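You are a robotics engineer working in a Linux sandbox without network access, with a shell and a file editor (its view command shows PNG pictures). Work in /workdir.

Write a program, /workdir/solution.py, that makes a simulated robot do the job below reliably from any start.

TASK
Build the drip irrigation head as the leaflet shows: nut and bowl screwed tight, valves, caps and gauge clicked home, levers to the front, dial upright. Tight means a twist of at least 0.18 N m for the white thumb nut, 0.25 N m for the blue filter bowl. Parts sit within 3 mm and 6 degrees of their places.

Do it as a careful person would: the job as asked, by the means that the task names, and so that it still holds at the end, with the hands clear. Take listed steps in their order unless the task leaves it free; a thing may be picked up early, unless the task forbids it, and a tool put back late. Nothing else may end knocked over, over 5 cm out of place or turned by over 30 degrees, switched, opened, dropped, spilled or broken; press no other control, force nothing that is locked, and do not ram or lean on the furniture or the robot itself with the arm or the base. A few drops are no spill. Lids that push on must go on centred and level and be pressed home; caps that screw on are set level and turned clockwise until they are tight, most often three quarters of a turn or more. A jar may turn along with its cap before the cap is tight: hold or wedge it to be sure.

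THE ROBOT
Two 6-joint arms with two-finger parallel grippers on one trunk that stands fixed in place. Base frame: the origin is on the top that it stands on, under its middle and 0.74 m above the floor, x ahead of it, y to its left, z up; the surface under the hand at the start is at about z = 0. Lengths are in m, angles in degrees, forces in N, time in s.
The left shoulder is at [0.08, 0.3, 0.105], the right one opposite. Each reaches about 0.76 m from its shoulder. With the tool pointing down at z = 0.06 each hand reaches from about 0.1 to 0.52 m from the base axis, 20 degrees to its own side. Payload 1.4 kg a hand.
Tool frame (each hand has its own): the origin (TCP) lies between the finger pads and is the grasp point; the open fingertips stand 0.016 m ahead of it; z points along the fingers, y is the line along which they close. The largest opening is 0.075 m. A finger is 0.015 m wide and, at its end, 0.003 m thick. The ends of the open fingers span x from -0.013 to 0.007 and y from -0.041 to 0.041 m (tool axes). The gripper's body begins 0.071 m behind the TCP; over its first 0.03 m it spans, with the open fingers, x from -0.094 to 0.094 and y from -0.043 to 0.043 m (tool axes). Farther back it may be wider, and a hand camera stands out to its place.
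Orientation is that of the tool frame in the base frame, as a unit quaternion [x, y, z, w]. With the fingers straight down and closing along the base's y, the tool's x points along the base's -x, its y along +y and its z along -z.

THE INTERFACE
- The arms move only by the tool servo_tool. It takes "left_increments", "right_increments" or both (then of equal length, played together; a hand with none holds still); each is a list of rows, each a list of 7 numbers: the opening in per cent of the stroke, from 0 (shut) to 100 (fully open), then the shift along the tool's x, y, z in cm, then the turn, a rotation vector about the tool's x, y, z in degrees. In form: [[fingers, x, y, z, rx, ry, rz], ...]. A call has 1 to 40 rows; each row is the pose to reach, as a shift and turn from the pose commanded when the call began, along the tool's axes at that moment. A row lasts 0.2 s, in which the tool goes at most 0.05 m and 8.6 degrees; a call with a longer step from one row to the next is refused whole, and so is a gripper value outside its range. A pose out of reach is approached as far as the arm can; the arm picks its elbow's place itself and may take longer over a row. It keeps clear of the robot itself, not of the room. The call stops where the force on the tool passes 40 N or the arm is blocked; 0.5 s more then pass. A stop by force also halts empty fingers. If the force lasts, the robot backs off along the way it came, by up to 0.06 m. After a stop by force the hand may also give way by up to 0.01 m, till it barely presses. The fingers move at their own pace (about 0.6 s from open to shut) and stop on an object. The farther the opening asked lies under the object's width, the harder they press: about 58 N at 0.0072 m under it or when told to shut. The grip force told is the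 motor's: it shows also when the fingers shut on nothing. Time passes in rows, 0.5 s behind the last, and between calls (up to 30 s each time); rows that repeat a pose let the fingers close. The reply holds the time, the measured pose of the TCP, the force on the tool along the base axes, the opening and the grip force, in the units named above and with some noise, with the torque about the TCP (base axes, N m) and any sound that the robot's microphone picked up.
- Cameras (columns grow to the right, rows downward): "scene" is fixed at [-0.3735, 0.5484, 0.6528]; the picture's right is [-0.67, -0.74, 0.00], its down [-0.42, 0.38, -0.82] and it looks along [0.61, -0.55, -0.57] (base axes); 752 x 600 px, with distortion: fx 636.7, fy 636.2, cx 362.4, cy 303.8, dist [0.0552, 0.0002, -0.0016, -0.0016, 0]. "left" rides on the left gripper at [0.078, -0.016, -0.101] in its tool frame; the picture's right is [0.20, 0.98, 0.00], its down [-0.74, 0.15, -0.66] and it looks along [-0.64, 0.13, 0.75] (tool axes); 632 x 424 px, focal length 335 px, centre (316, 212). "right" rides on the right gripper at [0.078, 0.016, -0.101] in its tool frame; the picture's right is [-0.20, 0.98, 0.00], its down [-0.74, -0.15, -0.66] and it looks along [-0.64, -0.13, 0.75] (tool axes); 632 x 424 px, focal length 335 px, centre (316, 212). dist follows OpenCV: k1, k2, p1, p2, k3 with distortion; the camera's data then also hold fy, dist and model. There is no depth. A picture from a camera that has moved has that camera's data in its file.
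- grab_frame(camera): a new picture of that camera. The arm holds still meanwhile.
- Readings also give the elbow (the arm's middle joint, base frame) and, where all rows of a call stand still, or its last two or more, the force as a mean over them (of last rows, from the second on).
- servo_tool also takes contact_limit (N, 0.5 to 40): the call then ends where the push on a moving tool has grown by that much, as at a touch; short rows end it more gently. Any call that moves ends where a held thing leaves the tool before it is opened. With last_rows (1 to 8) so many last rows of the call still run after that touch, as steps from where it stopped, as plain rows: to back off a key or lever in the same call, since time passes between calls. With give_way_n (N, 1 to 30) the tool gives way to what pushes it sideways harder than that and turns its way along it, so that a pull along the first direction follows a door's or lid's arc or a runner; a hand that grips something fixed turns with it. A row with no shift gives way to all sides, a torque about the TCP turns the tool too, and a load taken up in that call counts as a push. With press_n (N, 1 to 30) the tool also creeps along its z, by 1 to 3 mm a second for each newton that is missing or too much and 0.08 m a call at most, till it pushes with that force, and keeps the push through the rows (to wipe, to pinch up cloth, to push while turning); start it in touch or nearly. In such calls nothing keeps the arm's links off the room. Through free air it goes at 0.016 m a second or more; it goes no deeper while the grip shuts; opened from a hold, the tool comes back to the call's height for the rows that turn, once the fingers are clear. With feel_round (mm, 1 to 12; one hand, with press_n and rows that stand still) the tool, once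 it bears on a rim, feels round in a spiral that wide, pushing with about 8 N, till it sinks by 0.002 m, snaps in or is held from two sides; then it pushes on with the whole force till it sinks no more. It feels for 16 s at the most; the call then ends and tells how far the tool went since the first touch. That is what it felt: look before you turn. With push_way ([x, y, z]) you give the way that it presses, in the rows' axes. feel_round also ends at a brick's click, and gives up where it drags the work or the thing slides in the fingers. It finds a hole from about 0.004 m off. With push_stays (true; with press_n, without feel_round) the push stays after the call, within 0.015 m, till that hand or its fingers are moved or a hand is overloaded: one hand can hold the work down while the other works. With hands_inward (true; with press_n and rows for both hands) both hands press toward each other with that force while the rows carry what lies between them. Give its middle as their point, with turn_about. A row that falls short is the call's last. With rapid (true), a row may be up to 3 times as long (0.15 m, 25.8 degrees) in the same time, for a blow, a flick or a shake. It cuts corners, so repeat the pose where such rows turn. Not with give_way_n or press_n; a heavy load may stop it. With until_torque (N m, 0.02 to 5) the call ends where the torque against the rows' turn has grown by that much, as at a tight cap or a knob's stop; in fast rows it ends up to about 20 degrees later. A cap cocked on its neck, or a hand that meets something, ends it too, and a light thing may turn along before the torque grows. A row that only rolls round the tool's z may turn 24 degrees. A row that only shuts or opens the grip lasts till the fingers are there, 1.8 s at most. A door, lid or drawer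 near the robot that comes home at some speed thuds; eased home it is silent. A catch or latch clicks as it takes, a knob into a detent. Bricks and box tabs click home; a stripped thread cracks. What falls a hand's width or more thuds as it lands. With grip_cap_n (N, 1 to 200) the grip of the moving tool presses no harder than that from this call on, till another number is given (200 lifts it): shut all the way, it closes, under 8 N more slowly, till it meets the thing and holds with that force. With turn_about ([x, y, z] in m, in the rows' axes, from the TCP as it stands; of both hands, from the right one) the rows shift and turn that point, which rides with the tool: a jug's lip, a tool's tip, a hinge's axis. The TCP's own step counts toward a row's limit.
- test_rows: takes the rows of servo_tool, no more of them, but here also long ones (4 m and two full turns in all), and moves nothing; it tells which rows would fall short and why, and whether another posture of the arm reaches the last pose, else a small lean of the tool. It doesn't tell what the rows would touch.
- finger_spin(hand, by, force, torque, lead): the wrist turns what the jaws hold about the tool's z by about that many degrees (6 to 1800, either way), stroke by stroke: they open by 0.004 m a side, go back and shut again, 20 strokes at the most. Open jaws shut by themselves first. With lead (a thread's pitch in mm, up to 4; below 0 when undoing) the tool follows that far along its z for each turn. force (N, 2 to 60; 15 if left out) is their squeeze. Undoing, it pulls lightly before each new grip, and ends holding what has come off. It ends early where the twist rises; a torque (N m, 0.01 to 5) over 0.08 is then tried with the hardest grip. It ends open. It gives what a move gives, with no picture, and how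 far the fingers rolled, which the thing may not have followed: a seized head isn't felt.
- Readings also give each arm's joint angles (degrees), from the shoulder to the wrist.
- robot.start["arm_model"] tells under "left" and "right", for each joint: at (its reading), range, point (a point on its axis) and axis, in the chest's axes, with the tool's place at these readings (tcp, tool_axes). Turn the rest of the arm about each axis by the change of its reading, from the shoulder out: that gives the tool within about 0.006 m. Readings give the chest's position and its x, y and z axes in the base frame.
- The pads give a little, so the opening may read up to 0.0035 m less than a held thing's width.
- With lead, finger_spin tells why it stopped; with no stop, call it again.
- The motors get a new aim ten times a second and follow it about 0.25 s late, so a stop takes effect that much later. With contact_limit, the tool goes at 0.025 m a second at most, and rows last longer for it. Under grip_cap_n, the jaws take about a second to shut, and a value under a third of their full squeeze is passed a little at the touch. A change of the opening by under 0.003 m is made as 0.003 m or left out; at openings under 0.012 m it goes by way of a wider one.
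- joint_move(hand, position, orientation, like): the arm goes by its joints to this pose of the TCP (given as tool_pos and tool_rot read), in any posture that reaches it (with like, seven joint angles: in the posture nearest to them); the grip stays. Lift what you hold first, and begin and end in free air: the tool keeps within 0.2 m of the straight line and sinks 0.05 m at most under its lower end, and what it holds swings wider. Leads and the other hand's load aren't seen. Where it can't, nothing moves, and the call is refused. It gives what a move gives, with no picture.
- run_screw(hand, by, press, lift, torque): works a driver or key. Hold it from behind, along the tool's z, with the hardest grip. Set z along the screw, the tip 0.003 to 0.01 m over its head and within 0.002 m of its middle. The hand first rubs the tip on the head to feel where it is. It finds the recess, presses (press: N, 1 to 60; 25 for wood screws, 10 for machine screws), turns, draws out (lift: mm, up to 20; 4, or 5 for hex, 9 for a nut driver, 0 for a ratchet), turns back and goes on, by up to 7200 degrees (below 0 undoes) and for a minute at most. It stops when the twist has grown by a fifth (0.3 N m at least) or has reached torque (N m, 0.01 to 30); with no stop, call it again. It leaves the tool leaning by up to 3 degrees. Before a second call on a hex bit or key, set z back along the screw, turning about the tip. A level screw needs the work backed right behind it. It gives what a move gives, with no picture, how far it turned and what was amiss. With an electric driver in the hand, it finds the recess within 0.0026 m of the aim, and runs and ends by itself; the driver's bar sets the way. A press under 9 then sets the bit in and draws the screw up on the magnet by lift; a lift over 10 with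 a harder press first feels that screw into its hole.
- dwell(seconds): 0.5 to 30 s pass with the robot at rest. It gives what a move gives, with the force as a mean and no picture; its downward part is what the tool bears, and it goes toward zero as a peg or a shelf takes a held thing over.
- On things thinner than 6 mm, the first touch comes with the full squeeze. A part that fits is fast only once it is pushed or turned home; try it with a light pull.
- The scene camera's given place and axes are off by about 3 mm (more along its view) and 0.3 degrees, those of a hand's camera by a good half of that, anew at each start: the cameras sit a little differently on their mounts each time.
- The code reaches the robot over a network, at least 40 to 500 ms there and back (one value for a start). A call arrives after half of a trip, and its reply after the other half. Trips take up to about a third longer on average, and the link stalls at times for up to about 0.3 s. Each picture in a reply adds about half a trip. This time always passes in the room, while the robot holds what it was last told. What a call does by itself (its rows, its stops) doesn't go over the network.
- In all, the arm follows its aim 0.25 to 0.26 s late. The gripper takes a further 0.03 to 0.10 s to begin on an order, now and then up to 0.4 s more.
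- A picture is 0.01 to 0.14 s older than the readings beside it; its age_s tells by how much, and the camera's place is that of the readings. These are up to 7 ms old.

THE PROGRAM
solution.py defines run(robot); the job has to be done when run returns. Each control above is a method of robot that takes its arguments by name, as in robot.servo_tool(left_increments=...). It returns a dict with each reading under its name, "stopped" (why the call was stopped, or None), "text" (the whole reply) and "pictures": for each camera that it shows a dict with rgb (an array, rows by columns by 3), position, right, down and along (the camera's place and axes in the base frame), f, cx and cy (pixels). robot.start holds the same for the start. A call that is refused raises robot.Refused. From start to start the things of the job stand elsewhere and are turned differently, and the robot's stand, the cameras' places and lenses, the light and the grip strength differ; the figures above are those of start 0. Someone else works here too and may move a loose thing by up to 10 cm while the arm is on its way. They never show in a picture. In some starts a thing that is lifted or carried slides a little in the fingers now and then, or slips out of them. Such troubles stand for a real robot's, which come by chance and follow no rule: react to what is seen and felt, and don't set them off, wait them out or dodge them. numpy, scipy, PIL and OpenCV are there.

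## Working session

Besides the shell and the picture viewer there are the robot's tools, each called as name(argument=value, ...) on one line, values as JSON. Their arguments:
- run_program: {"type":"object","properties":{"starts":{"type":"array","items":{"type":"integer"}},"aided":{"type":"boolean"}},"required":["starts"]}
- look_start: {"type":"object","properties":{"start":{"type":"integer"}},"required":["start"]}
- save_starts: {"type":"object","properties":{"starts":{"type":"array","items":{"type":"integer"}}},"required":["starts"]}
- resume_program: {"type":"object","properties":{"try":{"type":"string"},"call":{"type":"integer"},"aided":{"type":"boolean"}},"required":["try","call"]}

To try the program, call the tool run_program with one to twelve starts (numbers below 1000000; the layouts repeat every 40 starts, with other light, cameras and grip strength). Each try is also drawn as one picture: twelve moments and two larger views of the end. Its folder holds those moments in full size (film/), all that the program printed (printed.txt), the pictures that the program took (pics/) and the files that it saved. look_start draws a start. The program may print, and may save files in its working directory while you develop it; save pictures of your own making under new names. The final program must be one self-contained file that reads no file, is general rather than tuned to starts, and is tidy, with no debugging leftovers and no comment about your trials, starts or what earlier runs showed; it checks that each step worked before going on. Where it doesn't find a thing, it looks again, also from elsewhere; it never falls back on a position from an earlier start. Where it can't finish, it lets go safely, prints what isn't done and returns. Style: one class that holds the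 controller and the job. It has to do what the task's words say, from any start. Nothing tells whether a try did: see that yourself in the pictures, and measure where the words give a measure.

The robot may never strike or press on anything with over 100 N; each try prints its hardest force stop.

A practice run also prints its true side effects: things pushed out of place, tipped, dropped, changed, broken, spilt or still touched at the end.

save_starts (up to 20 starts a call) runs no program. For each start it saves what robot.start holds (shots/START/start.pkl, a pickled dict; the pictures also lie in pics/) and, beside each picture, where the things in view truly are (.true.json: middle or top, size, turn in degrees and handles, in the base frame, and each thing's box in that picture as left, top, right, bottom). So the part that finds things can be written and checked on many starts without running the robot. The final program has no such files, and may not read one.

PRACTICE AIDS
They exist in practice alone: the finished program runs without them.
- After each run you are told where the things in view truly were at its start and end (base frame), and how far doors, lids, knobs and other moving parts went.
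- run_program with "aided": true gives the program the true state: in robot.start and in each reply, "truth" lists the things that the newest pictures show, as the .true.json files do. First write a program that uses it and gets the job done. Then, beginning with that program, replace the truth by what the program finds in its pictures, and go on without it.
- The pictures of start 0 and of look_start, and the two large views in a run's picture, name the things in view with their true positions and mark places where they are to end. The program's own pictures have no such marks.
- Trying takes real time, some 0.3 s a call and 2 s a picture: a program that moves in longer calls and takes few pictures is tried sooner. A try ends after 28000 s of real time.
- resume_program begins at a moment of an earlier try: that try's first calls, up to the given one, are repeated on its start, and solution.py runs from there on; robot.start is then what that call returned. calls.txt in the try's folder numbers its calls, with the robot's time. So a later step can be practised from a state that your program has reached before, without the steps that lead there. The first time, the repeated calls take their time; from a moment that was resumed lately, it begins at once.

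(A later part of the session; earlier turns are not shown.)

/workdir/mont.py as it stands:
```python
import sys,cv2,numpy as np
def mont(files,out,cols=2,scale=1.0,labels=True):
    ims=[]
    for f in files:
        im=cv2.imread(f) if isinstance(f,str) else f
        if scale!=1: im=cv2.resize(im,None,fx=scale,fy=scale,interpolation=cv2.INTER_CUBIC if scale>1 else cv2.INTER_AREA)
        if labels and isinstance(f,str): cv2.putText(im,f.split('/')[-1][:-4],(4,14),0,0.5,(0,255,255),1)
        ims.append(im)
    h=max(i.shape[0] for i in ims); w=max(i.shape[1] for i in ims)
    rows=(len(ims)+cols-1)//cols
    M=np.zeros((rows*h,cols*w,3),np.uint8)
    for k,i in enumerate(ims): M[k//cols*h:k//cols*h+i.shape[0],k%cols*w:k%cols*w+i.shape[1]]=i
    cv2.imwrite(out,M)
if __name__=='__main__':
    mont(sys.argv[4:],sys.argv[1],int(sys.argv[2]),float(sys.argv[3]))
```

```bash
cd /workdir && cat dev/x_common.py dev/e9.py dev/logger.py dev/lib.py dev/show.py dev/build.py; cut -c1-300 dev/x_starts.py
```

```text
KIND_OF={'ring':RING,'pack':PACK,'nut':NUT,'cap':CAP,'bowl':BOWL,'gauge':GAUGE,'head':HEAD}
def truth_parts(A,truth):
    """dev: parts from the truth, in the program's world frame"""
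    o=[t for t in truth if 'ring' in t['name']][0]['centre']
    M=A.bench@pose([-o[0]-0.02,-o[1]+0.29,0])
    for t in truth:
        w=t['name'].split(); k=VALVES[w[0]] if w[-1]=='valve' else KIND_OF.get(w[-1])
        if k is None: continue
        c=np.array(t['centre'],float)
        if t['tilt']==0:
            c[2]=t['foot_top_z'][0]
            if w[-1]=='valve': c[0]+=0.008
            p=pose(c,about(2,(t['yaw']+90)*DEG))
        else:
            p=pose(c,about(2,t['yaw']*DEG)@about(1,t['tilt']*DEG))@pose([0,0,-k.height/2])
        A.parts.append(SimpleNamespace(kind=k,pose=M@p,fitted=False))
def calibrate_arms(A,n=4,arms=None):
    pts=apply(A.bench,np.array([[x,y,0.02] for x in (0,0.13) for y in np.arange(-0.3,0.25,0.05)]))
    for arm in A.arms: A.park(arm)
    for arm in arms or A.arms:
        q,seen=A.viewpoints(arm,pts); used=[]
        for k in range(n):
            far=np.min([length(q-u) for u in used],0) if used else 0
            i=np.argmax(np.minimum(seen.sum(1),12)/12+0.5*np.minimum(far,1.3)-0.1*length(q-arm.q))
            used.append(q[i]); A.travel(arm,q[i]); A.look(arm)
        print(arm.name,'errors',arm.errors[:6]/DEG,arm.errors[24:27]/MM,arm.errors[27:30]/DEG,arm.errors[30:33]/MM)
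        A.park(arm)
def down(p,yaw,tilt=0): return pose(p,about(2,yaw*DEG)@about(1,(180-tilt)*DEG))
def radial(arm,p): return np.arctan2(p[1]-arm.base[1],p[0]-arm.base[0])/DEG
AZ=np.arange(24)*15*DEG; TI=np.arange(-170,181,10)*DEG
def extra(r): return {k:v for k,v in r.items() if not k.startswith(('left','right','chest','pictures','text','truth','t')) and v}
def tr(A,w,z=0): print('TRUTH',[(t['centre'],t['yaw'],t['tilt'],t['foot_top_z']) for t in A.truth if w in t['name'] and t['centre'][2]>z])
def tru(r,w,z=0): return [(t['centre'],t['yaw'],t['tilt'],t['foot_top_z']) for t in r.get('truth',[]) if w in t['name'] and t['centre'][2]>z]
def tail(r): return ' | '.join(l for l in r['text'].splitlines() if not l.startswith(('left_','right_','chest','t:','left j','right j')))
def direct(A,part,seat,entry,free=True,tilts=TI,arms=None,dial=0):
    k=part.kind; G=grasps_of(k,AZ,tilts); best=None
    for arm in arms or A.arms:
        c1=A.grasp_costs(arm,part,part.pose,G,((0,0),(0,0.055),(0.03,0)),min(k.width+0.014,STROKE)).reshape(24,-1)
        c2=A.grasp_costs(arm,part,seat,G,((0,0),(entry+0.012,0),(0,0.02)),k.width+0.006).reshape(24,-1)
        for r in (range(24) if k.turns==0 or not free else range(0,24,24//k.turns)):
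            c=c1+np.roll(c2,-r,0); i=np.argmin(c)
            if best is None or c.flat[i]<best[0]: best=(c.flat[i],arm,G[i],seat@pose(axes=about(2,AZ[r])),AZ[i//len(tilts)]/DEG,tilts[i%len(tilts)]/DEG)
    print('PLAN',k.name,'cost %.1f'%best[0],best[1].name,'az',best[4],'tilt',best[5]); return best[1:4]
def misses(robot,n): return ['%.1f'%(length(x[1]['miss'])/MM) for x in robot.log[n:] if x[0]=='note:miss']
def pick(A,arm,part,G,force=200):
    k=part.kind; T=part.pose@G; way=T[:3,2]
    arm.opening=min(k.width+0.014,STROKE)
    A.travel(arm,A.angles_for(arm,shifted(T,-0.055*way))); v=A.look(arm)
    upright=abs(part.pose[2,2])>0.99
    f=A.refit(v,part,spread([4*MM,4*MM,0.5*MM],[0.2*DEG,0.2*DEG,0.01*DEG if upright and k.turns==0 else 5*DEG]),14)
    print('  refit score %.2f n %d'%(f.score,f.count),twist_between(part.pose,f.pose)/np.r_[[MM]*3,[DEG]*3]); 
    if f.score>0.3: part.pose=f.pose
    T=part.pose@G; n=len(A.robot.log)
    A.arrive(arm,shifted(T,-0.02*way),way,within=1.0*MM); A.glide(arm,T,hold=2)
    print('  at grasp',misses(A.robot,n),twist_between(T,A.tool_of(arm))/np.r_[[MM]*3,[DEG]*3])
    r=A.set_fingers(arm,0,rows=4,grip_cap_n=force); print('  gap',arm.gap,r[arm.name+'_grip_force'],tail(r))
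    arm.load=part; arm.grasp=inverse(A.tool_of(arm))@part.pose; arm.grasp[1,3]=0
    A.glide(arm,shifted(A.tool_of(arm),0.03*Z)); print('  lifted gap',arm.gap)
def hover(A,arm,seat,entry,offset=(0,0,0)):
    foot=lambda: arm.grasp[:3,3]
    goal=lambda h: shifted(seat,(entry+h)*Z+offset)@inverse(arm.grasp)
    A.travel(arm,A.angles_for(arm,goal(0.014))); A.fit_load(arm,A.look(arm)); n=len(A.robot.log)
    A.arrive(arm,goal(0.004),-Z,foot(),0.6*MM); A.fit_load(arm,A.look(arm))
    A.trim(arm,goal(0.003),-Z,foot(),0.4*MM); print('  hover',misses(A.robot,n),where(A,arm,seat))
    return goal
def where(A,arm,seat): return twist_between(seat,A.tool_of(arm)@arm.grasp)/np.r_[[MM]*3,[DEG]*3]
def let_go(A,arm,back=0.025):
    part=arm.load; part.pose=A.tool_of(arm)@arm.grasp
    A.drive(arm,[arm.q]); arm.way=np.zeros(6)
    r=A.set_fingers(arm,part.kind.width+0.012,rows=3); arm.load=None; T=A.tool_of(arm)
    r2=A.glide(arm,shifted(T,-back*T[:3,2])); print('  released',tail(r),tail(r2))
def push(A,arm,base_aim,force):
    J=jacobian(arm.base,arm.q)
    return A.drive(arm,[base_aim+J[:3].T@(-force*Z)/STIFFNESS],pace=0.25,hold=2)
def named(A,kind,near=None):
    c=[p for p in A.parts if p.kind is kind and not p.fitted]
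    return min(c,key=lambda p:length(p.pose[:3,3]-(A.bench[:3,3] if near is None else near)))
TIP=np.array([0,0,0.0133])
def ring_test(A,robot):
    arms=A.arms[:1]; calibrate_arms(A,arms=arms); arm=arms[0]
    part=named(A,RING); home=part.pose; at=lambda z: A.bench@pose([0,FILTER_Y*MM,z]); seat=at(0.049)
    show=lambda w,r: print(w,where(A,arm,seat),'gap',arm.gap,arm.force,tru(r,'ring'),tail(r))
    G=np.array([pose([0,0,0.004],about(2,a)@about(1,np.pi))@pose(-TIP+[0,s*0.026,0]) for s in (-1,1) for a in AZ])
    c1=A.grasp_costs(arm,part,shifted(home,0.003*Z),G,((0,0),(0,0.05)),0.02).reshape(2,24)
    c2=A.grasp_costs(arm,part,at(0.14),G,((0,0),),0.005).reshape(2,24)
    c3=A.grasp_costs(arm,part,at(0.08),G,((0,0),),0.005).reshape(2,24); print(c2.min(1),c3.min(1))
    if not np.isfinite(c2.min()): c2=np.array([[-room_in_joints(q) for q in A.angles_for(arm,at(0.1)@G)]]).reshape(2,24)
    s=np.argmin(c1.min(1)+c2.min(1)); G1=G[24*s+c1[s].argmin()]; G2=G[24*s+c2[s].argmin()]
    T=home@G1; arm.opening=0.022; n=len(robot.log)
    A.travel(arm,A.angles_for(arm,shifted(T,0.05*Z))); A.look(arm); A.arrive(arm,shifted(T,0.008*Z),-Z); A.look(arm); print(misses(robot,n))
    A.glide(arm,shifted(T,-0.002*Z),hold=2,touching=True)
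    A.set_fingers(arm,0,rows=4,grip_cap_n=200)
    arm.load=part; arm.grasp=inverse(G1)
    A.glide(arm,shifted(T,0.03*Z),hold=2); A.fit_load(arm,A.look(arm)); print('gap',arm.gap)
    if arm.gap<0.002: return
    seat=seat@G2@inverse(G1); d=-(seat@G1)[:3,0]
    goal=lambda z,e=0,t=0: nudged(seat,np.r_[(z-0.049)*Z+e*d,t*DEG*np.cross(Z,d)])@inverse(arm.grasp)
    foot=lambda: arm.grasp[:3,3]
    A.travel(arm,A.leaning(arm,goal(0.158),foot())); A.fit_load(arm,A.look(arm))
    show('above',A.follow(arm,[A.leaning(arm,goal(z,0.003,8),foot()) for z in (0.14,0.12,0.10,0.088)],0.35,hold=2)); A.fit_load(arm,A.look(arm)); n=len(robot.log)
    A.arrive(arm,goal(0.079,0.003,8),-Z,foot(),0.5*MM); A.fit_load(arm,A.look(arm));  A.trim(arm,goal(0.079,0.003,8),-Z,foot(),0.5*MM); print(misses(robot,n),where(A,arm,seat))
    for a in ((0.068,0.003,8),(0.066,-0.003,7),(0.064,-0.004,0),(0.064,0,0)): show(a,A.glide(arm,goal(*a),hold=2,touching=True))
    A.fit_load(arm,A.look(arm)); print(where(A,arm,seat))
    A.drive(arm,[arm.q]); arm.way=np.zeros(6)
    show('open',A.set_fingers(arm,0.013,rows=3))
    show('away',A.glide(arm,shifted(A.tool_of(arm),0.04*Z),hold=2)); arm.load=None; A.look(arm)
def lower(A,arm,goal,seat,hs,w):
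    for h in hs:
        r=A.glide(arm,goal(h),hold=2,touching=True); print('  down',h,where(A,arm,seat),arm.force,tru(r,w,0.04),tail(r))
def strokes(A,arm,seat,w,width,n,force,start,span=100,step=20):
    """own strokes about the seat's axis; the hand holds the part on entry"""
    for k in range(n):
        T0=A.tool_of(arm); c=seat[:3,3]
        done=0
        while done<span:
            done+=step
            r=A.follow(arm,[A.angles_for(arm,shifted(motion(c,np.r_[0,0,0,0,0,-a*DEG])@T0,-0.004*Z)) for a in np.arange(done-step+5,done+1,5)],0.5,hold=2,touching=True)
            got=-turn_vector(A.tool_of(arm)[:3,:3]@T0[:3,:3].T)[2]/DEG
            lagt=np.linalg.solve(jacobian(arm.base,arm.q,c).T,(arm.aim-arm.q)*STIFFNESS)
            print('  turn',k,done,'got %.1f'%got,'z %.1f'%((A.tool_of(arm)[2,3])/MM),'Tz',r[arm.name+'_wrist_torque'][2],'lagT %.2f'%lagt[5],arm.force,'gap',arm.gap,tru(r,w,0.04),tail(r))
            if done-got>2.5 and step>2: step=2
            if done-got>start or r['stopped'] or 'crack' in r['text']: return
        A.drive(arm,[arm.q]); arm.way=np.zeros(6); A.set_fingers(arm,width+0.014,rows=3)
        T1=A.tool_of(arm); back=pose(np.r_[T0[:2,3],T1[2,3]],T0[:3,:3])
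        A.glide(arm,back,0.8,hold=2); A.set_fingers(arm,0,rows=4,grip_cap_n=force)
def first_azimuth(A,arm,seat,z,tilt=0,j6=-50):
    T=np.array([down(apply(seat,[0,0,z]),a,tilt)@pose(-PADS) for a in range(0,360,5)]); q=A.angles_for(arm,T)
    return T[np.argmin(np.abs(q[:,5]-j6*DEG))]
def screw_test(A,robot,own):
    arms=A.arms[:1]; calibrate_arms(A,arms=arms); arm=arms[0]
    at=lambda z: A.bench@pose([0,FILTER_Y*MM,z])
    for k in range(4):
        z=0.071+0.014*k
        if not [p for p in A.parts if p.kind is PACK and not p.fitted]: break
        part=named(A,PACK); arm,G,seat=direct(A,part,at(z),0.14-z,arms=arms); pick(A,arm,part,G,20)
        goal=hover(A,arm,seat,0.14-z); lower(A,arm,goal,seat,[h for h in (-0.016,) if h>z-0.14]+[z-0.14],'pack'); let_go(A,arm,max(0.02,0.15-z)); part.fitted=True; part.pose=seat
    part=named(A,NUT); arm,G,seat=direct(A,part,at(0.127),0.013,tilts=np.array([0.]),arms=arms)
    G0=seat@G; seat=first_azimuth(A,arm,seat,NUT.grip)@inverse(G)
    pick(A,arm,part,G,30)
    goal=hover(A,arm,seat,0.013); lower(A,arm,goal,seat,(-0.003,-0.008,-0.013),'nut'); A.fit_load(arm,A.look(arm)); print(where(A,arm,seat))
    if own: strokes(A,arm,seat,'nut',0.036,10,40,14)
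    else:
        for k in range(3):
            r=A.read(robot.finger_spin(hand=arm.name,by=720,force=15,torque=0.3,lead=2)); print('SPIN',r['t'],where(A,arm,seat),arm.q/DEG,arm.gap,tru(r,'nut'),tail(r))
            if r['stopped']: break
        A.resume_control(arm)
    arm.load=None; A.set_fingers(arm,0.05,rows=3); A.glide(arm,shifted(A.tool_of(arm),0.012*Z)); A.look(arm); tr(A,'nut')
def bowl_test(A,robot,own):
    arms=A.arms[:1]; calibrate_arms(A,arms=arms); arm=arms[0]
    at=lambda z: A.bench@pose([0,FILTER_Y*MM,z])
    part=named(A,BOWL); arm,G,seat=direct(A,part,at(0.058),0.145-0.058,arms=arms); pick(A,arm,part,G,200)
    goal=hover(A,arm,seat,0.145-0.058); lower(A,arm,goal,seat,(-0.03,-0.06),'bowl'); A.fit_load(arm,A.look(arm)); A.arrive(arm,goal(-0.07),-Z,arm.grasp[:3,3],0.4*MM); lower(A,arm,goal,seat,(-0.075,-0.08,-0.086),'bowl')
    let_go(A,arm,0.06); A.look(arm); tr(A,'bowl'); part.pose=shifted(seat,0.01*Z)
    T=first_azimuth(A,arm,seat,0.075); arm.opening=0.072
    A.travel(arm,A.leaning(arm,shifted(T,0.055*Z),PADS)); A.follow(arm,[A.leaning(arm,shifted(T,z*Z),PADS) for z in (0.04,0.025,0.012)],0.35); A.look(arm); A.arrive(arm,T,-Z)
    if own: A.set_fingers(arm,0,rows=4,grip_cap_n=40); strokes(A,arm,seat,'bowl',0.054,10,40,14)
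    else:
        for k in range(3):
            r=A.read(robot.finger_spin(hand=arm.name,by=720,force=20,torque=0.4,lead=3)); print('SPIN',r['t'],A.tool_of(arm)[:3,3]/MM,arm.q/DEG,arm.gap,tru(r,'bowl'),tail(r))
            if r['stopped']: break
        A.resume_control(arm)
    A.set_fingers(arm,0.072,rows=3); A.follow(arm,[A.leaning(arm,shifted(T,z*Z),PADS) for z in (0.012,0.025,0.04,0.06)],0.35); A.look(arm); tr(A,'bowl')
    t=[t for t in A.truth if 'bowl' in t['name']][0]; part.pose=at(t['foot_top_z'][0]-0.001); part.fitted=True; top=t['foot_top_z'][1]
    if [p for p in A.parts if p.kind is CAP]: push_test(A,named(A,CAP),at(top-0.011),0.01,arms,'cap')
def push_test(A,part,seat,entry,arms,w):
    arm,G,seat=direct(A,part,seat,entry,arms=arms); pick(A,arm,part,G)
    goal=hover(A,arm,seat,entry); lower(A,arm,goal,seat,(-0.004,-0.010),w); A.fit_load(arm,A.look(arm)); aim=arm.aim
    for F in (5,10,15,20,25,30,35):
        r=push(A,arm,aim,F); print('  push',F,where(A,arm,seat),arm.force,tru(r,w,0.05),tail(r),extra(r))
        if r['stopped'] or 'heard' in r['text']: break
    let_go(A,arm); part.fitted=True; part.pose=seat; A.look(arm); tr(A,w,0.05)
def go(robot):
    A=Assembler(robot); A.find_bench(); truth_parts(A,robot.start['truth']); s=start_no(robot)
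    if s in (0,3,5): ring_test(A,robot)
    if s in (13,2): screw_test(A,robot,s==2)
    if s in (9,7): bowl_test(A,robot,s==9)
    if s==1:
        arms=A.arms[1:]; calibrate_arms(A,arms=arms); at=lambda y,z: A.bench@pose([0,y*MM,z])
        push_test(A,named(A,GAUGE),at(GAUGE_Y,0.043),0.014,arms,'gauge')
        push_test(A,named(A,VALVES['green']),at(-176,0.043),0.014,arms,'green')
        push_test(A,named(A,HEAD),at(-176,0.098),0.013,arms,'head')
class Logged:
    """dev only: records every call and reply"""
    def __init__(self, robot):
        self._r = robot; self.Refused = robot.Refused; self.start = robot.start
        self.log = [('start', {}, self._strip(robot.start))]
    def _strip(self, r):
        d = {k: v for k, v in r.items() if k != 'pictures'}
        d['pictures'] = {c: {k: v for k, v in p.items() if k != 'rgb'} for c, p in r.get('pictures', {}).items()}
        return d
    def __getattr__(self, name):
        f = getattr(self._r, name)
        def call(**kw):
            try:
                r = f(**kw)
            except self.Refused as e:
                self.log.append((name, kw, {'refused': str(e)})); raise
            self.log.append((name, kw, self._strip(r)))
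            return r
        return call
    def note(self, what, **kw):
        self.log.append(('note:' + what, kw, {}))
    def save(self):
        import pickle
        pickle.dump(self.log, open('log.pkl', 'wb'))
import sys,glob,os
sys.path.insert(0,'/workdir/dev')
from util import *
for _f in sorted(glob.glob('/workdir/src/[0-8]*.py')):
    exec(compile(open(_f).read(),_f,'exec'))
def draw(view,edges,match=None,scale=2,img=None,col=None):
    im=img if img is not None else cv2.resize(np.clip(view.image*1.15,0,255).astype(np.uint8)[:,:,::-1],None,fx=scale,fy=scale,interpolation=cv2.INTER_CUBIC)
    px=(project(view,edges.points)+0.5)*scale-0.5
    for k,p in enumerate(px):
        c=col or ((0,255,0) if match is None or match[k]>0.4 else (0,0,255))
        cv2.circle(im,(int(round(p[0]*16)),int(round(p[1]*16))),12,c,-1,cv2.LINE_AA,4)
    return im
def runlog(run):
    """yields (kind, kw, reply, png files) """
    L=pickle.load(open(run+'/log.pkl','rb'))
    return L
def runpics(run):
    """list of (png, camera, last readings, index in log)"""
    L=runlog(run); files=sorted(glob.glob(run+'/pics/*.png'))
    files=[f for f in files if not os.path.basename(f).startswith('000_')]
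    out=[];k=0;last=None
    for i,(n,kw,r) in enumerate(L):
        if 't' in r: last=r
        if n=='grab_frame':
            if k<len(files): out.append((files[k],kw['camera'],last,i))
            k+=1
    return out,L
"""show.py RUN from to : list calls"""
from lib import *
np.set_printoptions(precision=1,suppress=True,linewidth=190,floatmode='fixed',sign=' ')
run=sorted(glob.glob(f'runs/{sys.argv[1]}*'))[-1]; L=runlog(run); a,b=int(sys.argv[2]),int(sys.argv[3]); k=0
for i,(n,kw,r) in enumerate(L):
    if n.startswith('note') or n=='start': continue
    k+=1
    if not a<=k<=b: continue
    if n=='grab_frame': print(k,'PIC',kw['camera']); continue
    h=kw.get('hand') or [x for x in kw if 'incre' in x][0].split('_')[0]
    nx=L[i+1][1] if i+1<len(L) and L[i+1][0]=='note:aim' else None
    txt=' | '.join(l for l in r.get('text','').splitlines() if not l.startswith(('left_','right_','chest','t:','left j','right j','stops so')))
    print(k,n[:6],h[0],r.get('t'),len(kw.get(h+'_increments',[])),(np.array(r[h+'_tool_pos'])*1000) if 't' in r else r,'gap',r.get(h+'_finger_gap'),'F',r.get(h+'_ft_force'),*(('q',nx['q']/DEG,'lag',(nx['aim']-nx['q'])/DEG) if nx and len(sys.argv)>4 else ()),{a:b for a,b in kw.items() if 'incre' not in a and a not in('hand','position','orientation')} or '',txt[:260])
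"""python3 dev/build.py [extra.py ...] -> dev build with logger;  python3 dev/build.py final -> clean build"""
import sys,glob
parts=[open(f).read() for f in sorted(glob.glob('/workdir/src/[0-8]*.py'))]
if sys.argv[1:]==['final']:
    s=''.join(parts)+open('/workdir/src/90_run.py').read()
    s=''.join(l for l in s.splitlines(True) if not l.rstrip().endswith('# dev'))
else:
    s=''.join(parts)+'\n\n'+open('/workdir/dev/logger.py').read()+'\n'+''.join(open(f).read() for f in sys.argv[1:])+'''
_dbg=[]
def print(*a,**k):
    if not _dbg: _dbg.append(open('dbg.txt','w'))
    _dbg[0].write(' '.join(str(x) for x in a)+'\\n'); _dbg[0].flush()
def run(robot):
    np.set_printoptions(precision=2,suppress=True,linewidth=200)
    robot=Logged(robot)
    try: go(robot)
    finally: robot.save()
'''
compile(s,'solution.py','exec')
open('/workdir/solution.py','w').write(s)
STARTS={(np.float64(-0.37), np.float64(0.55), np.float64(0.65)): 0, (np.float64(-0.24), np.float64(0.68), np.float64(1.22)): 1, (np.float64(-0.14), np.float64(0.85), np.float64(1.08)): 2, (np.float64(-0.35), np.float64(-1.31), np.float64(1.12)): 3, (np.float64(-0.03), np.float64(-1.08), np.float64(0
def start_no(robot):
    p=np.array(robot.start["pictures"]["scene"]["position"]); return STARTS[min(STARTS,key=lambda k:length(p-k))]
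```

View /workdir/start0/pics/000_scene.png

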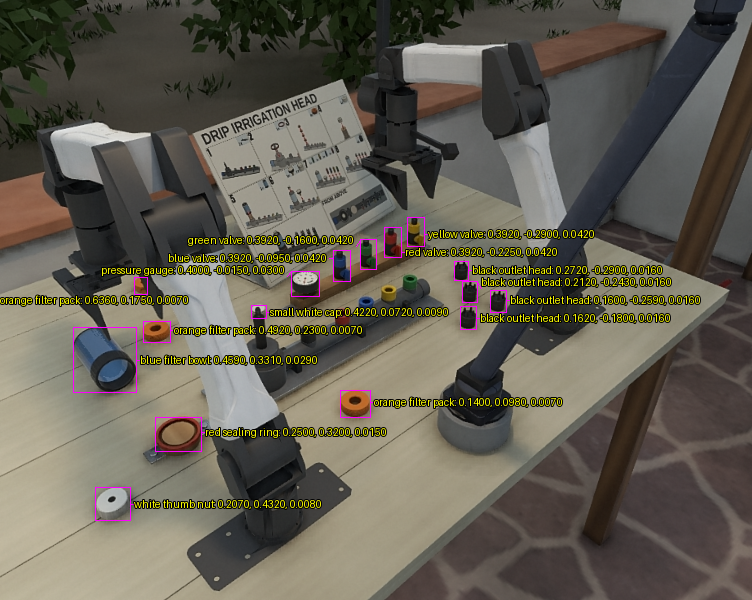

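```bash
cd /workdir && ls v runs; cat runs/018_start9/dbg.txt | cut -c1-260 | tail -40; python3 dev/show.py 018_start9 50 90 | cut -c1-260
```

```text
runs:
003_start0
004_start0
005_start0
005_start1
006_start0
006_start22
007_start0
008_start10
008_start19
009_start0
009_start1
010_start0
011_start13
012_start1
013_start1
013_start13
014_start1
014_start13
015_start1
016_start0
016_start2
016_start3
016_start5
017_start0
017_start2
017_start3
017_start5
018_start0
018_start1
018_start13
018_start5
018_start9

v:
a.png
b.png
m0.png
m1.png
m2.png
z.png
  load bowl score 0.46 n 381 surprise 1.8 [-1.06 -1.34  2.65 -0.09 -0.94  0.22]
  look left score 0.80 n 285 reach 10 surprise 1.1 moved [ 0.4 -1.  -1.7  0.2 -0.  -0.1]
  load bowl score 0.47 n 380 surprise 0.8 [-0.77  0.56  0.91 -0.1  -0.01  0.13]
  hover ['3.0', '0.3', '2.5', '1.2', '0.8', '0.5', '0.4'] [ 0.32 -0.23 83.47  1.18  0.62 -0.12]
  down -0.03 [-3.44  0.8  45.24  1.08  1.23 -0.43] [ 3.2 -3.8  1.8] [([0.27, -0.038, 0.162], -91.0, 2, [0.105, 0.219])] 
  down -0.06 [-3.14  2.66 14.53  1.15  1.03 -0.3 ] [ 3.1 -4.8  1.8] [([0.27, -0.037, 0.131], -91.0, 2, [0.074, 0.188])] 
  look left score 0.73 n 341 reach 6 surprise 1.1 moved [-0.7  0.4  0.7  0.1  0.1 -0.1]
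  load bowl score 0.46 n 377 surprise 0.6 [ 0.65 -0.65 -0.7   0.1   0.03 -0.16]
  down -0.075 [-2.63  1.93  6.84  0.62  1.08 -0.26] [ 2.9 -3.1  0.1] [([0.272, -0.037, 0.123], -91.0, 2, [0.065, 0.18])] 
  down -0.08 [-2.91  1.63  5.55  0.31  0.86 -0.25] [ 3.3 -3.   1.4] [([0.272, -0.037, 0.121], -91.0, 3, [0.064, 0.179])] 
  down -0.086 [-3.88  4.65  4.35  0.34  0.26 -0.2 ] [ 1.2 -3.3  3.2] [([0.27, -0.035, 0.121], -91.0, 0, [0.065, 0.176])] 
  released  
  look left score 0.78 n 314 reach 6 surprise 1.1 moved [ 0.6  0.6 -0.2  0.1  0.   0.1]
TRUTH [([0.27, -0.035, 0.121], -91.0, 0, [0.065, 0.176])]
  look left score 0.71 n 437 reach 6 surprise 1.6 moved [ 0.2  1.   1.1 -0.2 -0.1  0.2]
  turn 0 20 got 18.9 z 137.0 Tz 0.01 lagT -0.00 [0.4 0.8 0. ] gap 0.0 [([0.27, -0.035, 0.12], -163.0, 0, [0.064, 0.175])] stopped in row 13 (left hand): the held thing left the tool; the commanded pose is now the measured one
  look left score 0.75 n 318 reach 6 surprise 1.6 moved [-0.7 -0.5  0.   0.1 -0.1 -0.3]
TRUTH [([0.27, -0.035, 0.12], -163.0, 0, [0.064, 0.175])]
PLAN cap cost 5.1 left az 90.0 tilt 20.0
  look left score 0.43 n 349 reach 6 surprise 1.6 moved [ 1.7 -0.5 -0.2 -0.1 -0.1 -0.1]
  refit score 0.58 n 64 [-0.54  0.12  0.28 -0.05 -0.03  0.  ]
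  at grasp ['2.6', '3.1', '0.5'] [-1.59  3.43 -2.54  0.62  0.75  0.18]
  gap 0.0221 55.8 
  lifted gap 0.0221
  look left score 0.62 n 588 reach 6 surprise 3.3 moved [ 1.9 -1.5 -0.1  0.3  0.1  0.1]
  load cap score 0.56 n 35 surprise 1.5 [-1.01 -0.16 -1.14 -0.35 -4.56  0.39]
  look left score 0.60 n 620 reach 6 surprise 1.8 moved [ 0.9 -0.3  0.  -0.   0.   0. ]
  load cap score 0.75 n 31 surprise 0.5 [-0.04  0.35 -0.53 -0.15 -0.31  0.14]
  hover ['5.4', '1.3', '0.4', '1.6', '0.9', '0.4'] [ 0.22  0.3  11.73 -0.35 -0.18  0.06]
  down -0.004 [ 0.19 -0.96 10.47 -0.6  -0.46 -0.08] [ 3.9 -4.   5.9] [([0.27, -0.036, 0.182], 120.0, 3, [0.172, 0.192])] 
  down -0.01 [ 0.57  0.52  2.75 -0.57 -0.47 -0.14] [ 0.1 -1.6  1.1] [([0.27, -0.035, 0.175], 120.0, 3, [0.165, 0.184])] 
  look left score 0.55 n 641 reach 6 surprise 0.9 moved [ 0.2 -0.2  0.2  0.   0.  -0. ]
  load cap score 0.74 n 28 surprise 0.3 [-0.09  0.16 -0.42  0.14  0.02 -0.16]
  push 5 [ 0.37  0.29  2.07 -0.49 -0.23 -0.07] [ 0.2 -1.5  3.6] [([0.27, -0.035, 0.174], 120.0, 3, [0.164, 0.184])]  {}
  push 10 [ 0.6   0.38  1.3  -0.41 -0.22 -0.19] [-0.2 -0.3  9.6] [([0.27, -0.035, 0.174], 120.0, 3, [0.164, 0.183])]  {}
  push 15 [ 0.78  0.59  0.26 -0.27 -0.24 -0.24] [ 0.8 -2.4 15.5] [([0.27, -0.035, 0.173], 120.0, 3, [0.163, 0.183])]  {}
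  push 20 [ 0.48  0.99 -0.75 -0.1  -0.14 -0.27] [ 0.5 -0.8 17.5] [([0.27, -0.035, 0.173], 120.0, 0, [0.163, 0.182])] heard: snap {'heard': 'snap'}
  released  
  look left score 0.63 n 640 reach 6 surprise 1.8 moved [-0.5 -0.4 -0.2 -0.2  0.1 -0.1]
TRUTH [([0.27, -0.035, 0.173], 120.0, 0, [0.164, 0.182])]
50 servo_ l 85.2 3 [287.6 -45.4 144.8] gap 0.0718 F [3.5, 0.7, -0.6]  
51 servo_ l 86.5 3 [286.7 -45.4 144.6] gap 0.0718 F [6.4, -0.8, 2.0]  
52 servo_ l 87.8 3 [285.7 -45.7 144.2] gap 0.0719 F [6.1, 0.9, 0.3]  
53 servo_ l 90.2 4 [287.8 -35.9 142.9] gap 0.0478 F [9.7, -0.8, 3.8] {'grip_cap_n': 40} 
54 servo_ l 94.5 13 [304.8 -49.7 142.0] gap 0.0 F [0.4, 0.8, 0.0]  stopped in row 13 (left hand): the held thing left the tool; the commanded pose is now the measured one
55 servo_ l 96.2 3 [305.3 -49.5 142.0] gap 0.0722 F [-0.2, 0.7, -0.6]  
56 servo_ l 100.1 16 [267.9 -28.9 204.3] gap 0.0722 F [2.3, -3.8, 1.7]  
57 PIC left
58 servo_ l 105.4 21 [ 361.5    6.7   77.0] gap 0.0373 F [4.3, -3.4, 2.3]  
59 PIC left
60 servo_ l 108.0 7 [356.9  -3.0  37.8] gap 0.0373 F [1.1, -0.3, 1.8]  
61 servo_ l 109.2 3 [356.9  -2.5  36.0] gap 0.0373 F [-1.4, 0.4, 1.6]  
62 servo_ l 110.5 3 [360.1  -4.0  35.5] gap 0.0373 F [-1.9, 0.4, 1.2]  
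63 servo_ l 112.2 5 [359.6  -7.1  18.6] gap 0.0373 F [-3.2, 3.5, -0.2]  
64 servo_ l 113.9 4 [361.5  -9.0  19.4] gap 0.0221 F [-4.6, 4.3, 0.3] {'grip_cap_n': 200} 
65 servo_ l 115.8 6 [361.1  -8.9  48.8] gap 0.0221 F [-0.2, 0.2, -1.7]  
66 servo_ l 121.9 27 [270.3 -28.3 209.3] gap 0.0221 F [0.4, -0.5, 1.9]  
67 PIC left
68 servo_ l 124.3 7 [263.8 -23.2 196.8] gap 0.0221 F [3.3, -6.1, 4.3]  
69 servo_ l 125.6 3 [269.7 -25.4 197.0] gap 0.0221 F [2.3, -3.7, 2.5]  
70 servo_ l 126.9 3 [267.6 -26.2 197.2] gap 0.0221 F [1.4, -2.6, 1.9]  
71 PIC left
72 servo_ l 128.5 3 [266.5 -24.9 194.7] gap 0.0221 F [3.6, -4.2, 2.9]  
73 servo_ l 129.8 3 [266.8 -25.8 195.0] gap 0.0221 F [1.5, -2.2, 0.4]  
74 servo_ l 131.3 4 [267.1 -26.6 193.6] gap 0.0221 F [3.9, -4.0, 5.9]  
75 servo_ l 132.8 4 [268.6 -24.7 185.9] gap 0.0221 F [0.1, -1.6, 1.1]  
76 PIC left
77 servo_ l 134.7 4 [268.5 -24.7 185.0] gap 0.0221 F [0.2, -1.5, 3.6]  
78 servo_ l 136.2 4 [268.8 -24.6 184.0] gap 0.0221 F [-0.2, -0.3, 9.6]  
79 servo_ l 137.6 4 [268.8 -24.6 182.8] gap 0.0221 F [0.8, -2.4, 15.5]  
80 servo_ l 139.1 4 [268.4 -24.4 181.7] gap 0.0221 F [0.5, -0.8, 17.5]  heard: snap
81 servo_ l 140.4 3 [268.5 -24.2 183.9] gap 0.0221 F [-0.9, 1.2, -0.8]  
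82 servo_ l 141.9 3 [268.6 -24.2 183.9] gap 0.035 F [-0.5, -0.4, -0.1]  
83 servo_ l 143.6 5 [266.9 -16.3 210.8] gap 0.035 F [-3.2, 4.2, -4.4]  
84 PIC left
```

```bash
cd /workdir && cat runs/018_start13/dbg.txt | cut -c1-400 | tail -22; cat dev/util.py; cat dev/ba.py dev/geo.py
```

```text
PLAN nut cost 5.6 left az 45.0 tilt 0.0
  look left score 0.58 n 40 reach 8 surprise 0.6 moved [ 0.  0. -0.  0.  0.  0.]
  refit score 0.78 n 90 [-0.47 -0.96  0.49  0.03 -0.04 -0.  ]
  at grasp ['0.6'] [-1.02 -1.54 -0.02 -0.22 -0.24 -0.01]
  gap 0.0343 26.0 
  lifted gap 0.0343
  look left score 0.64 n 207 reach 6 surprise 2.6 moved [ 0.9  1.1 -0.6 -0.3  0.  -0. ]
  load nut score 0.70 n 81 surprise 1.1 [ 1.22  0.47 -1.21 -0.17 -0.97 -0.03]
  look left score 0.61 n 180 reach 6 surprise 1.7 moved [-0.4  0.5 -0.5  0.1  0.1 -0.1]
  load nut score 0.69 n 80 surprise 0.4 [-0.11 -0.28 -0.56 -0.01 -0.28 -0.  ]
  hover ['1.1', '0.9', '0.6', '0.4', '1.6', '0.9', '0.9', '0.2'] [ 0.05  0.22 16.95  0.74 -0.93 -0.35]
  down -0.003 [-0.67 -0.12 12.04  0.12 -0.33 -0.16] [-0.4 -1.   1.4] [([0.219, 0.316, 0.146], -60.0, 1, [0.138, 0.154])] 
  down -0.008 [ 0.14 -0.57  8.79 -0.14 -0.28 -0.12] [ 1.4 -0.2  6.9] [([0.22, 0.315, 0.143], -60.0, 0, [0.135, 0.15])] 
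  down -0.013 [ 0.05 -0.13  8.36  0.18 -1.04  0.07] [ 3.9  0.7 10.4] [([0.22, 0.315, 0.143], -60.0, 0, [0.135, 0.15])] 
  look left score 0.60 n 194 reach 6 surprise 1.8 moved [ 0.6 -1.1  0.3 -0.   0.2  0. ]
  load nut score 0.77 n 78 surprise 0.8 [-0.    0.1  -0.22 -0.79 -0.72 -0.1 ]
[ 0.7  -0.29  9.    1.09 -0.28  0.18]
SPIN 249.5 [ 0.56 -6.37 -1.5   0.77  0.7  17.53] [ 22.69 -24.76 119.74  82.41   3.47 -68.3 ] 0.0526 [([0.22, 0.315, 0.141], 139.0, 0, [0.134, 0.149])] fingers rolled: 720.0 | strokes: 6
SPIN 297.3 [   0.11    7.92    1.78    4.13   -3.61 -149.36] [ -5.1  -25.3  119.02  82.21   2.51  71.3 ] 0.0605 [([0.22, 0.315, 0.141], 139.0, 0, [0.134, 0.149])] fingers rolled: 720.0 | strokes: 5
SPIN 365.3 [   3.05    1.61  -17.68    3.71   -3.88 -169.89] [ -8.42 -28.29 125.16  79.4    2.79  88.52] 0.0749 [([0.22, 0.315, 0.141], 139.0, 0, [0.134, 0.149])] fingers rolled: 370.0 | strokes: 3
  look left score 0.38 n 501 reach 6 surprise 1.3 moved [ 0. -0. -0.  0.  0.  0.]
TRUTH [([0.22, 0.315, 0.141], 139.0, 0, [0.134, 0.149])]
import sys; sys.path.insert(0,'/workdir'); sys.path.insert(0,'/workdir/dev')
import numpy as np, cv2, json, pickle, glob
from scipy.spatial.transform import Rotation as Rot
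from mont import mont
np.set_printoptions(precision=4,suppress=True,linewidth=190)
def loadpic(png):
    d=json.load(open(png[:-4]+'.json')); d['rgb']=cv2.imread(png)[:,:,::-1].copy(); return d
def truth(s):
    th={}
    for c in ['scene','left','right']:
        for t in json.load(open(f'/workdir/shots/{s}/pics/000_{c}.true.json'))['things']:
            th[(t['name'],tuple(t['centre']))]=t
    return list(th.values())
def origin(s):
    c=[t for t in truth(s%40) if 'ring' in t['name']][0]['centre']
    return np.array([c[0]+0.02,c[1]-0.29,0])
def proj(d,P):
    R=np.array([d['right'],d['down'],d['along']]); X=(np.asarray(P)-d['position'])@R.T
    K=np.array([[d['f'],0,d['cx']],[0,d.get('fy',d['f']),d['cy']],[0,0,1]])
    return cv2.projectPoints(X.reshape(-1,3),np.zeros(3),np.zeros(3),K,np.array(d.get('dist',[0]*5),float))[0].reshape(X.shape[:-1]+(2,))
from geo import *
def ba(items,D,names,iters=4,prior=2.0,reach=(4,3,2.5,2,2,2)):
    """items: dict(v,hand,gap,build=lambda S:solids)"""
    D=dict(D); D00=dict(D)
    for it in range(iters):
        S=shapes(D); Sp=[shapes({**D,n:D[n]+0.1}) for n in names]
        H=np.zeros((len(names),)*2); g=np.zeros(len(names)); cache={}; sc=[]
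        for I in items:
            key=I['key']
            if key not in cache: cache[key]=(I['build'](S),[I['build'](s) for s in Sp])
            W,Wp=cache[key]; v=I['v']
            ft=fitcam(v,W,I['hand'],I['gap'],0,sig=(0.01,0.05)); sc.append(ft.score)
            I['score']=ft.score
            if ft.score<I.get('min',0.4): continue
            e=expected_edges(v,W,spacing=3); px=project(v,e.points); off,st=trace_edges(v,e,px,reach[it])
            w=st*(st>0.15)/(1+(off/(0.4*reach[it]))**2)**2
            o=W[e.owners]; loc=np.einsum('ni,nij->nj',e.points-o['centre'],o['axes'])
            inner=o['round']&(np.abs(np.hypot(loc[:,0],loc[:,1])-o['bore'])<1e-6)
            def size(o):
                s=o['half'].copy(); s[inner,0]=s[inner,1]=o['bore'][inner]; return s
            u=loc/size(o); Jc=edge_slopes(v,e.points,e.normals,v.pose[:3,3])
            J=np.zeros((len(u),len(names)))
            for k,w2 in enumerate(Wp):
                o2=w2[e.owners]; p2=o2['centre']+np.einsum('nij,nj->ni',o2['axes'],u*size(o2))
                J[:,k]=((p2-e.points)*Jc[:,:3]).sum(1)/0.1
            A=Jc.T@(Jc*w[:,None])+np.eye(6)*10; B=J.T@(Jc*w[:,None])
            H+=J.T@(J*w[:,None])-B@np.linalg.solve(A,B.T); g+=J.T@(w*off)-B@np.linalg.solve(A,Jc.T@(w*off))
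        x0=np.array([D[n]-D00[n] for n in names])
        C=np.linalg.inv(H/2+np.eye(len(names))/prior**2); dx=C@(g/2-x0/prior**2)
        for n,d in zip(names,dx): D[n]+=d*1.2
        print(it,'score',np.mean(sc).round(3),'max step',np.abs(dx).max().round(2),flush=True)
    print(' '.join(f'{n}={D[n]:.1f}'+('' if np.sqrt(C[k,k])<0.3 else '?') for k,n in enumerate(names)))
    return D
def load_items(runs,D):
    items=[];S=shapes(D)
    for run,s in runs:
        pics,L=runpics(run); objs=standing(runtruth(L)); o=origin(s)
        b=lambda S,o=o,objs=objs: world(S,o,objs); W=b(S)
        last={}
        for f,c,r,i in pics:
            if c=='scene': continue
            v=make_view(loadpic(f)); gap=r[c+'_finger_gap']; p0=v.pose.copy(); best=None
            for start in [p0]+([p0@last[c]] if c in last else []):
                setpose(v,start,c,gap); fitcam(v,W,c,gap,40); fitcam(v,W,c,gap,6); ft=fitcam(v,W,c,gap,0)
                if best is None or ft.score>best[0]: best=(ft.score,v.pose)
            setpose(v,best[1],c,gap); v.steps={}
            if best[0]>0.48: last[c]=inverse(p0)@v.pose
            items.append(dict(v=v,hand=c,gap=gap,build=b,key=run,f=f,r=r,p0=p0,L=L,i=i))
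    return items
if __name__=='__main__':
    items=load_items([('runs/006_start0',0),('runs/006_start22',22),('runs/008_start19',19),('runs/008_start10',10)],D0)
    names=[n for n in D0 if n[:2] not in('b_',) and n not in('p_z','t_z','h_b')]
    D=ba(items,D0,names,6)
    pickle.dump(D,open('dev/D1.pkl','wb'))
    pickle.dump([{k:I[k] for k in('hand','gap','key','f','r','p0','i','score')}|{'pose':I['v'].pose} for I in items],open('dev/items1.pkl','wb'))
    print(np.array([I['score'] for I in items]).round(2))
from lib import *
from scipy.spatial import ConvexHull
D0=dict(px=45,py=220,pz=4,pipe_r=14,pipe_z=22,sl_r=16,sl_y0=194,sl_y1=220,en_r=16,en_y0=-217,en_y1=-198,
 fy=135,f_r=33,f_z=50,n_r=24,n_z=68,s_r=8,s_z=124,t_r=4,t_z=140,
 gy=50,y1=-20,y2=-72,y3=-124,y4=-176,so_r=12.5,so_b=7,so_z=50,gs_r=12,gs_b=7,gs_z=50,
 c1=88,c2=-46,c3=-150,c_w=5,c_x0=14,c_x1=24,c_z=22,
 rk_w=15,rk_y0=-345,rk_y1=-20,rk_z=20,tab_l=22,tab_w=12,tab_z=2,
 st_r=27,st_z=12,bo_r=21.5,bo_z=17,stab=51,
 ri_r=29.5,ri_b=25,
 v_sr=6,v_z1=12,v_br=11,v_z2=38,v_cr=11.5,v_z3=55,v_tr=6,v_hz=23,v_hr=7,v_hx=-17,v_lx=-26.5,v_lw=2.5,v_l0=11,v_l1=35,
 g_sr=6,g_z1=14,g_hr=8.5,g_z2=28,g_r=24,g_fr=22,g_z3=43.5,
 p_r=21,p_b=8.5,p_z=14,nu_r=18,nu_b=4.5,nu_z=15,ca_r=11.5,ca_z=18,
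 h_r=13,h_z=22,h_b=6.5,h_br=2.3,h_bo=5.7,
 b_cr=29.5,b_cz=20,b_b=25,b_r=27,b_z=97,b_er=27,b_ez=101,b_nr=6)
def shapes(d):
    d=SimpleNamespace(**d); S={}
    S['bench']=joined(block((-d.px,d.px),(-d.py,d.py),(0,d.pz),'steel'),
      rod((d.en_y1,d.sl_y0),d.pipe_r,'grey',(d.pipe_z,0),axis=1),rod((d.sl_y0,d.sl_y1),d.sl_r,'blue',(d.pipe_z,0),axis=1),rod((d.en_y0,d.en_y1),d.en_r,'grey',(d.pipe_z,0),axis=1),
      rod((d.pz,d.f_z),d.f_r,'grey',(0,d.fy)),rod((d.f_z,d.n_z),d.n_r,'grey',(0,d.fy)),rod((d.n_z,d.s_z),d.s_r,'black',(0,d.fy)),rod((d.s_z,d.t_z),d.t_r,'black',(0,d.fy)),
      rod((d.pipe_z+6,d.gs_z),d.gs_r,'grey',(0,d.gy),d.gs_b),
      *[rod((d.pipe_z+6,d.so_z),d.so_r,c,(0,y),d.so_b) for c,y in zip(('red','blue','yellow','green'),(d.y1,d.y2,d.y3,d.y4))],
      *[block((s*d.c_x0,s*d.c_x1),(y-d.c_w,y+d.c_w),(d.pz,d.c_z),'black') for s in (-1,1) for y in (d.c1,d.c2,d.c3)],
      block((130-d.rk_w,130+d.rk_w),(d.rk_y0,d.rk_y1),(0,d.rk_z),'wood'),
      block((130-d.tab_w,130+d.tab_w),(d.rk_y1,d.rk_y1+d.tab_l),(0,d.tab_z),'steel'),block((130-d.tab_w,130+d.tab_w),(d.rk_y0-d.tab_l,d.rk_y0),(0,d.tab_z),'steel'),
      rod((0,d.st_z),d.st_r,'wood',(-20,290)),rod((d.st_z,d.bo_z),d.bo_r,'wood',(-20,290)),block((-20-d.tab_w,-20+d.tab_w),(290-d.stab,290+d.stab),(0,d.tab_z),'steel'))
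    S['ring']=rod((0,6),d.ri_r,'rubber',bore=d.ri_b)
    for c in ('red','blue','yellow','green'):
        S[c]=joined(rod((0,d.v_z1),d.v_sr,'black'),rod((d.v_z1,d.v_z2),d.v_br,'black'),rod((d.v_z2,d.v_z3),d.v_cr,c),rod((d.v_z3,68),d.v_tr,'black'),
            rod((d.v_hx,-5),d.v_hr,c,(0,d.v_hz),axis=0),block((d.v_lx,d.v_hx),(-d.v_lw,d.v_lw),(d.v_l0,d.v_l1),c))
    S['gauge']=joined(rod((0,d.g_z1),d.g_sr,'brass'),rod((d.g_z1,d.g_z2),d.g_hr,'brass'),rod((d.g_z2,d.g_z3),d.g_r,'black'),rod((d.g_z3,44),d.g_fr,'white'))
    S['pack']=rod((0,d.p_z),d.p_r,'orange',bore=d.p_b); S['nut']=rod((0,d.nu_z),d.nu_r,'white',bore=d.nu_b); S['cap']=rod((0,d.ca_z),d.ca_r,'white')
    S['head']=joined(rod((0,13),d.h_r,'black',bore=d.h_b),rod((13,d.h_z),d.h_r,'black'),*[rod((d.h_z,32),d.h_br,'black',(a*d.h_bo,b*d.h_bo)) for a in (-1,1) for b in (-1,1)])
    S['bowl']=joined(rod((0,d.b_cz),d.b_cr,'black',bore=d.b_b),rod((d.b_cz,d.b_z),d.b_r,'bowl',bore=d.b_b),rod((d.b_z,d.b_ez),d.b_er,'black'),rod((d.b_ez,111),d.b_nr,'black'))
    return S
HEIGHT=dict(ring=6,gauge=44,pack=14,nut=15,cap=18,head=32,bowl=111,red=68,blue=68,yellow=68,green=68)
def kind(n):
    w=n.split()
    return w[0] if w[-1]=='valve' else w[-1]
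def hull(pts):
    e=ConvexHull(np.array(pts,float)*MM).equations
    return e[np.unique(e.round(4),axis=0,return_index=True)[1]]
def finger_screens(T,gap,hand):
    out=[];g=gap*500
    for s in (-1,1):
        tip=[(x,s*(g+y),z) for z,xs,ys in ((14,(-5,11),(-1,4)),(-15.5,(-27,11),(-1,9))) for x in xs for y in ys]
        root=[(x,s*(g+y),z) for z,xs,ys in ((-15.5,(-27,11),(-1,9)),(-58,(-60,11),(-1,27)),(-75,(-60,11),(-1,28))) for x in xs for y in ys]
        out+=[hull(tip),hull(root)]
    out.append(hull([(x,y,z) for x in (-95,10) for y in (-75,75) for z in (-64,-95)]))
    Ti=inverse(T)
    return [p@Ti for p in out]
MOUNT={'left':pose([0.0778,-0.016,-0.1018],Rot.from_matrix([[0.202,-0.7383,-0.6434],[0.9794,0.1518,0.1333],[-0.0006,-0.657,0.7538]]).as_matrix()),
 'right':pose([0.0778,0.016,-0.1009],Rot.from_matrix([[-0.2039,-0.7381,-0.6431],[0.979,-0.1541,-0.1335],[-0.0005,-0.6569,0.754]]).as_matrix())}
def setpose(v,p,hand,gap):
    v.pose=p; v.screens=finger_screens(p@inverse(MOUNT[hand]),gap,hand)
def standing(T):
    out=[]
    for t in T:
        k=kind(t['name'])
        if k in HEIGHT and t['tilt']==0:
            c=np.array(t['centre'],float); z=round(t['foot_top_z'][0],3)
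            if t['name'].endswith('valve'): c[0]=round(c[0]+0.008,3)
            out.append((k,pose([c[0],c[1],z],turn(Z*np.radians(t['yaw']+90)))))
    return out
def runtruth(L):
    d={}
    for n,kw,r in L:
        for t in r.get('truth',[]): d[(t['name'],tuple(t['centre']))]=t
    return list(d.values())
def world(S,o,objs):
    return joined(placed(S['bench'],pose(o)),*[placed(S[k],p) for k,p in objs])
def fitcam(v,W,hand,gap,search,sig=(0.01,0.08)):
    pv=v.pose[:3,3]+0.1*v.pose[:3,2]
    f=fit_model(v,placed(W,pose(-pv)),pose(pv),spread([sig[0]]*3,[sig[1]]*3),search=search,reaches=(12,8,5,3,2) if search else (4,2.5,2))
    setpose(v,pose(pv)@inverse(f.pose)@v.pose,hand,gap)
    return f
```

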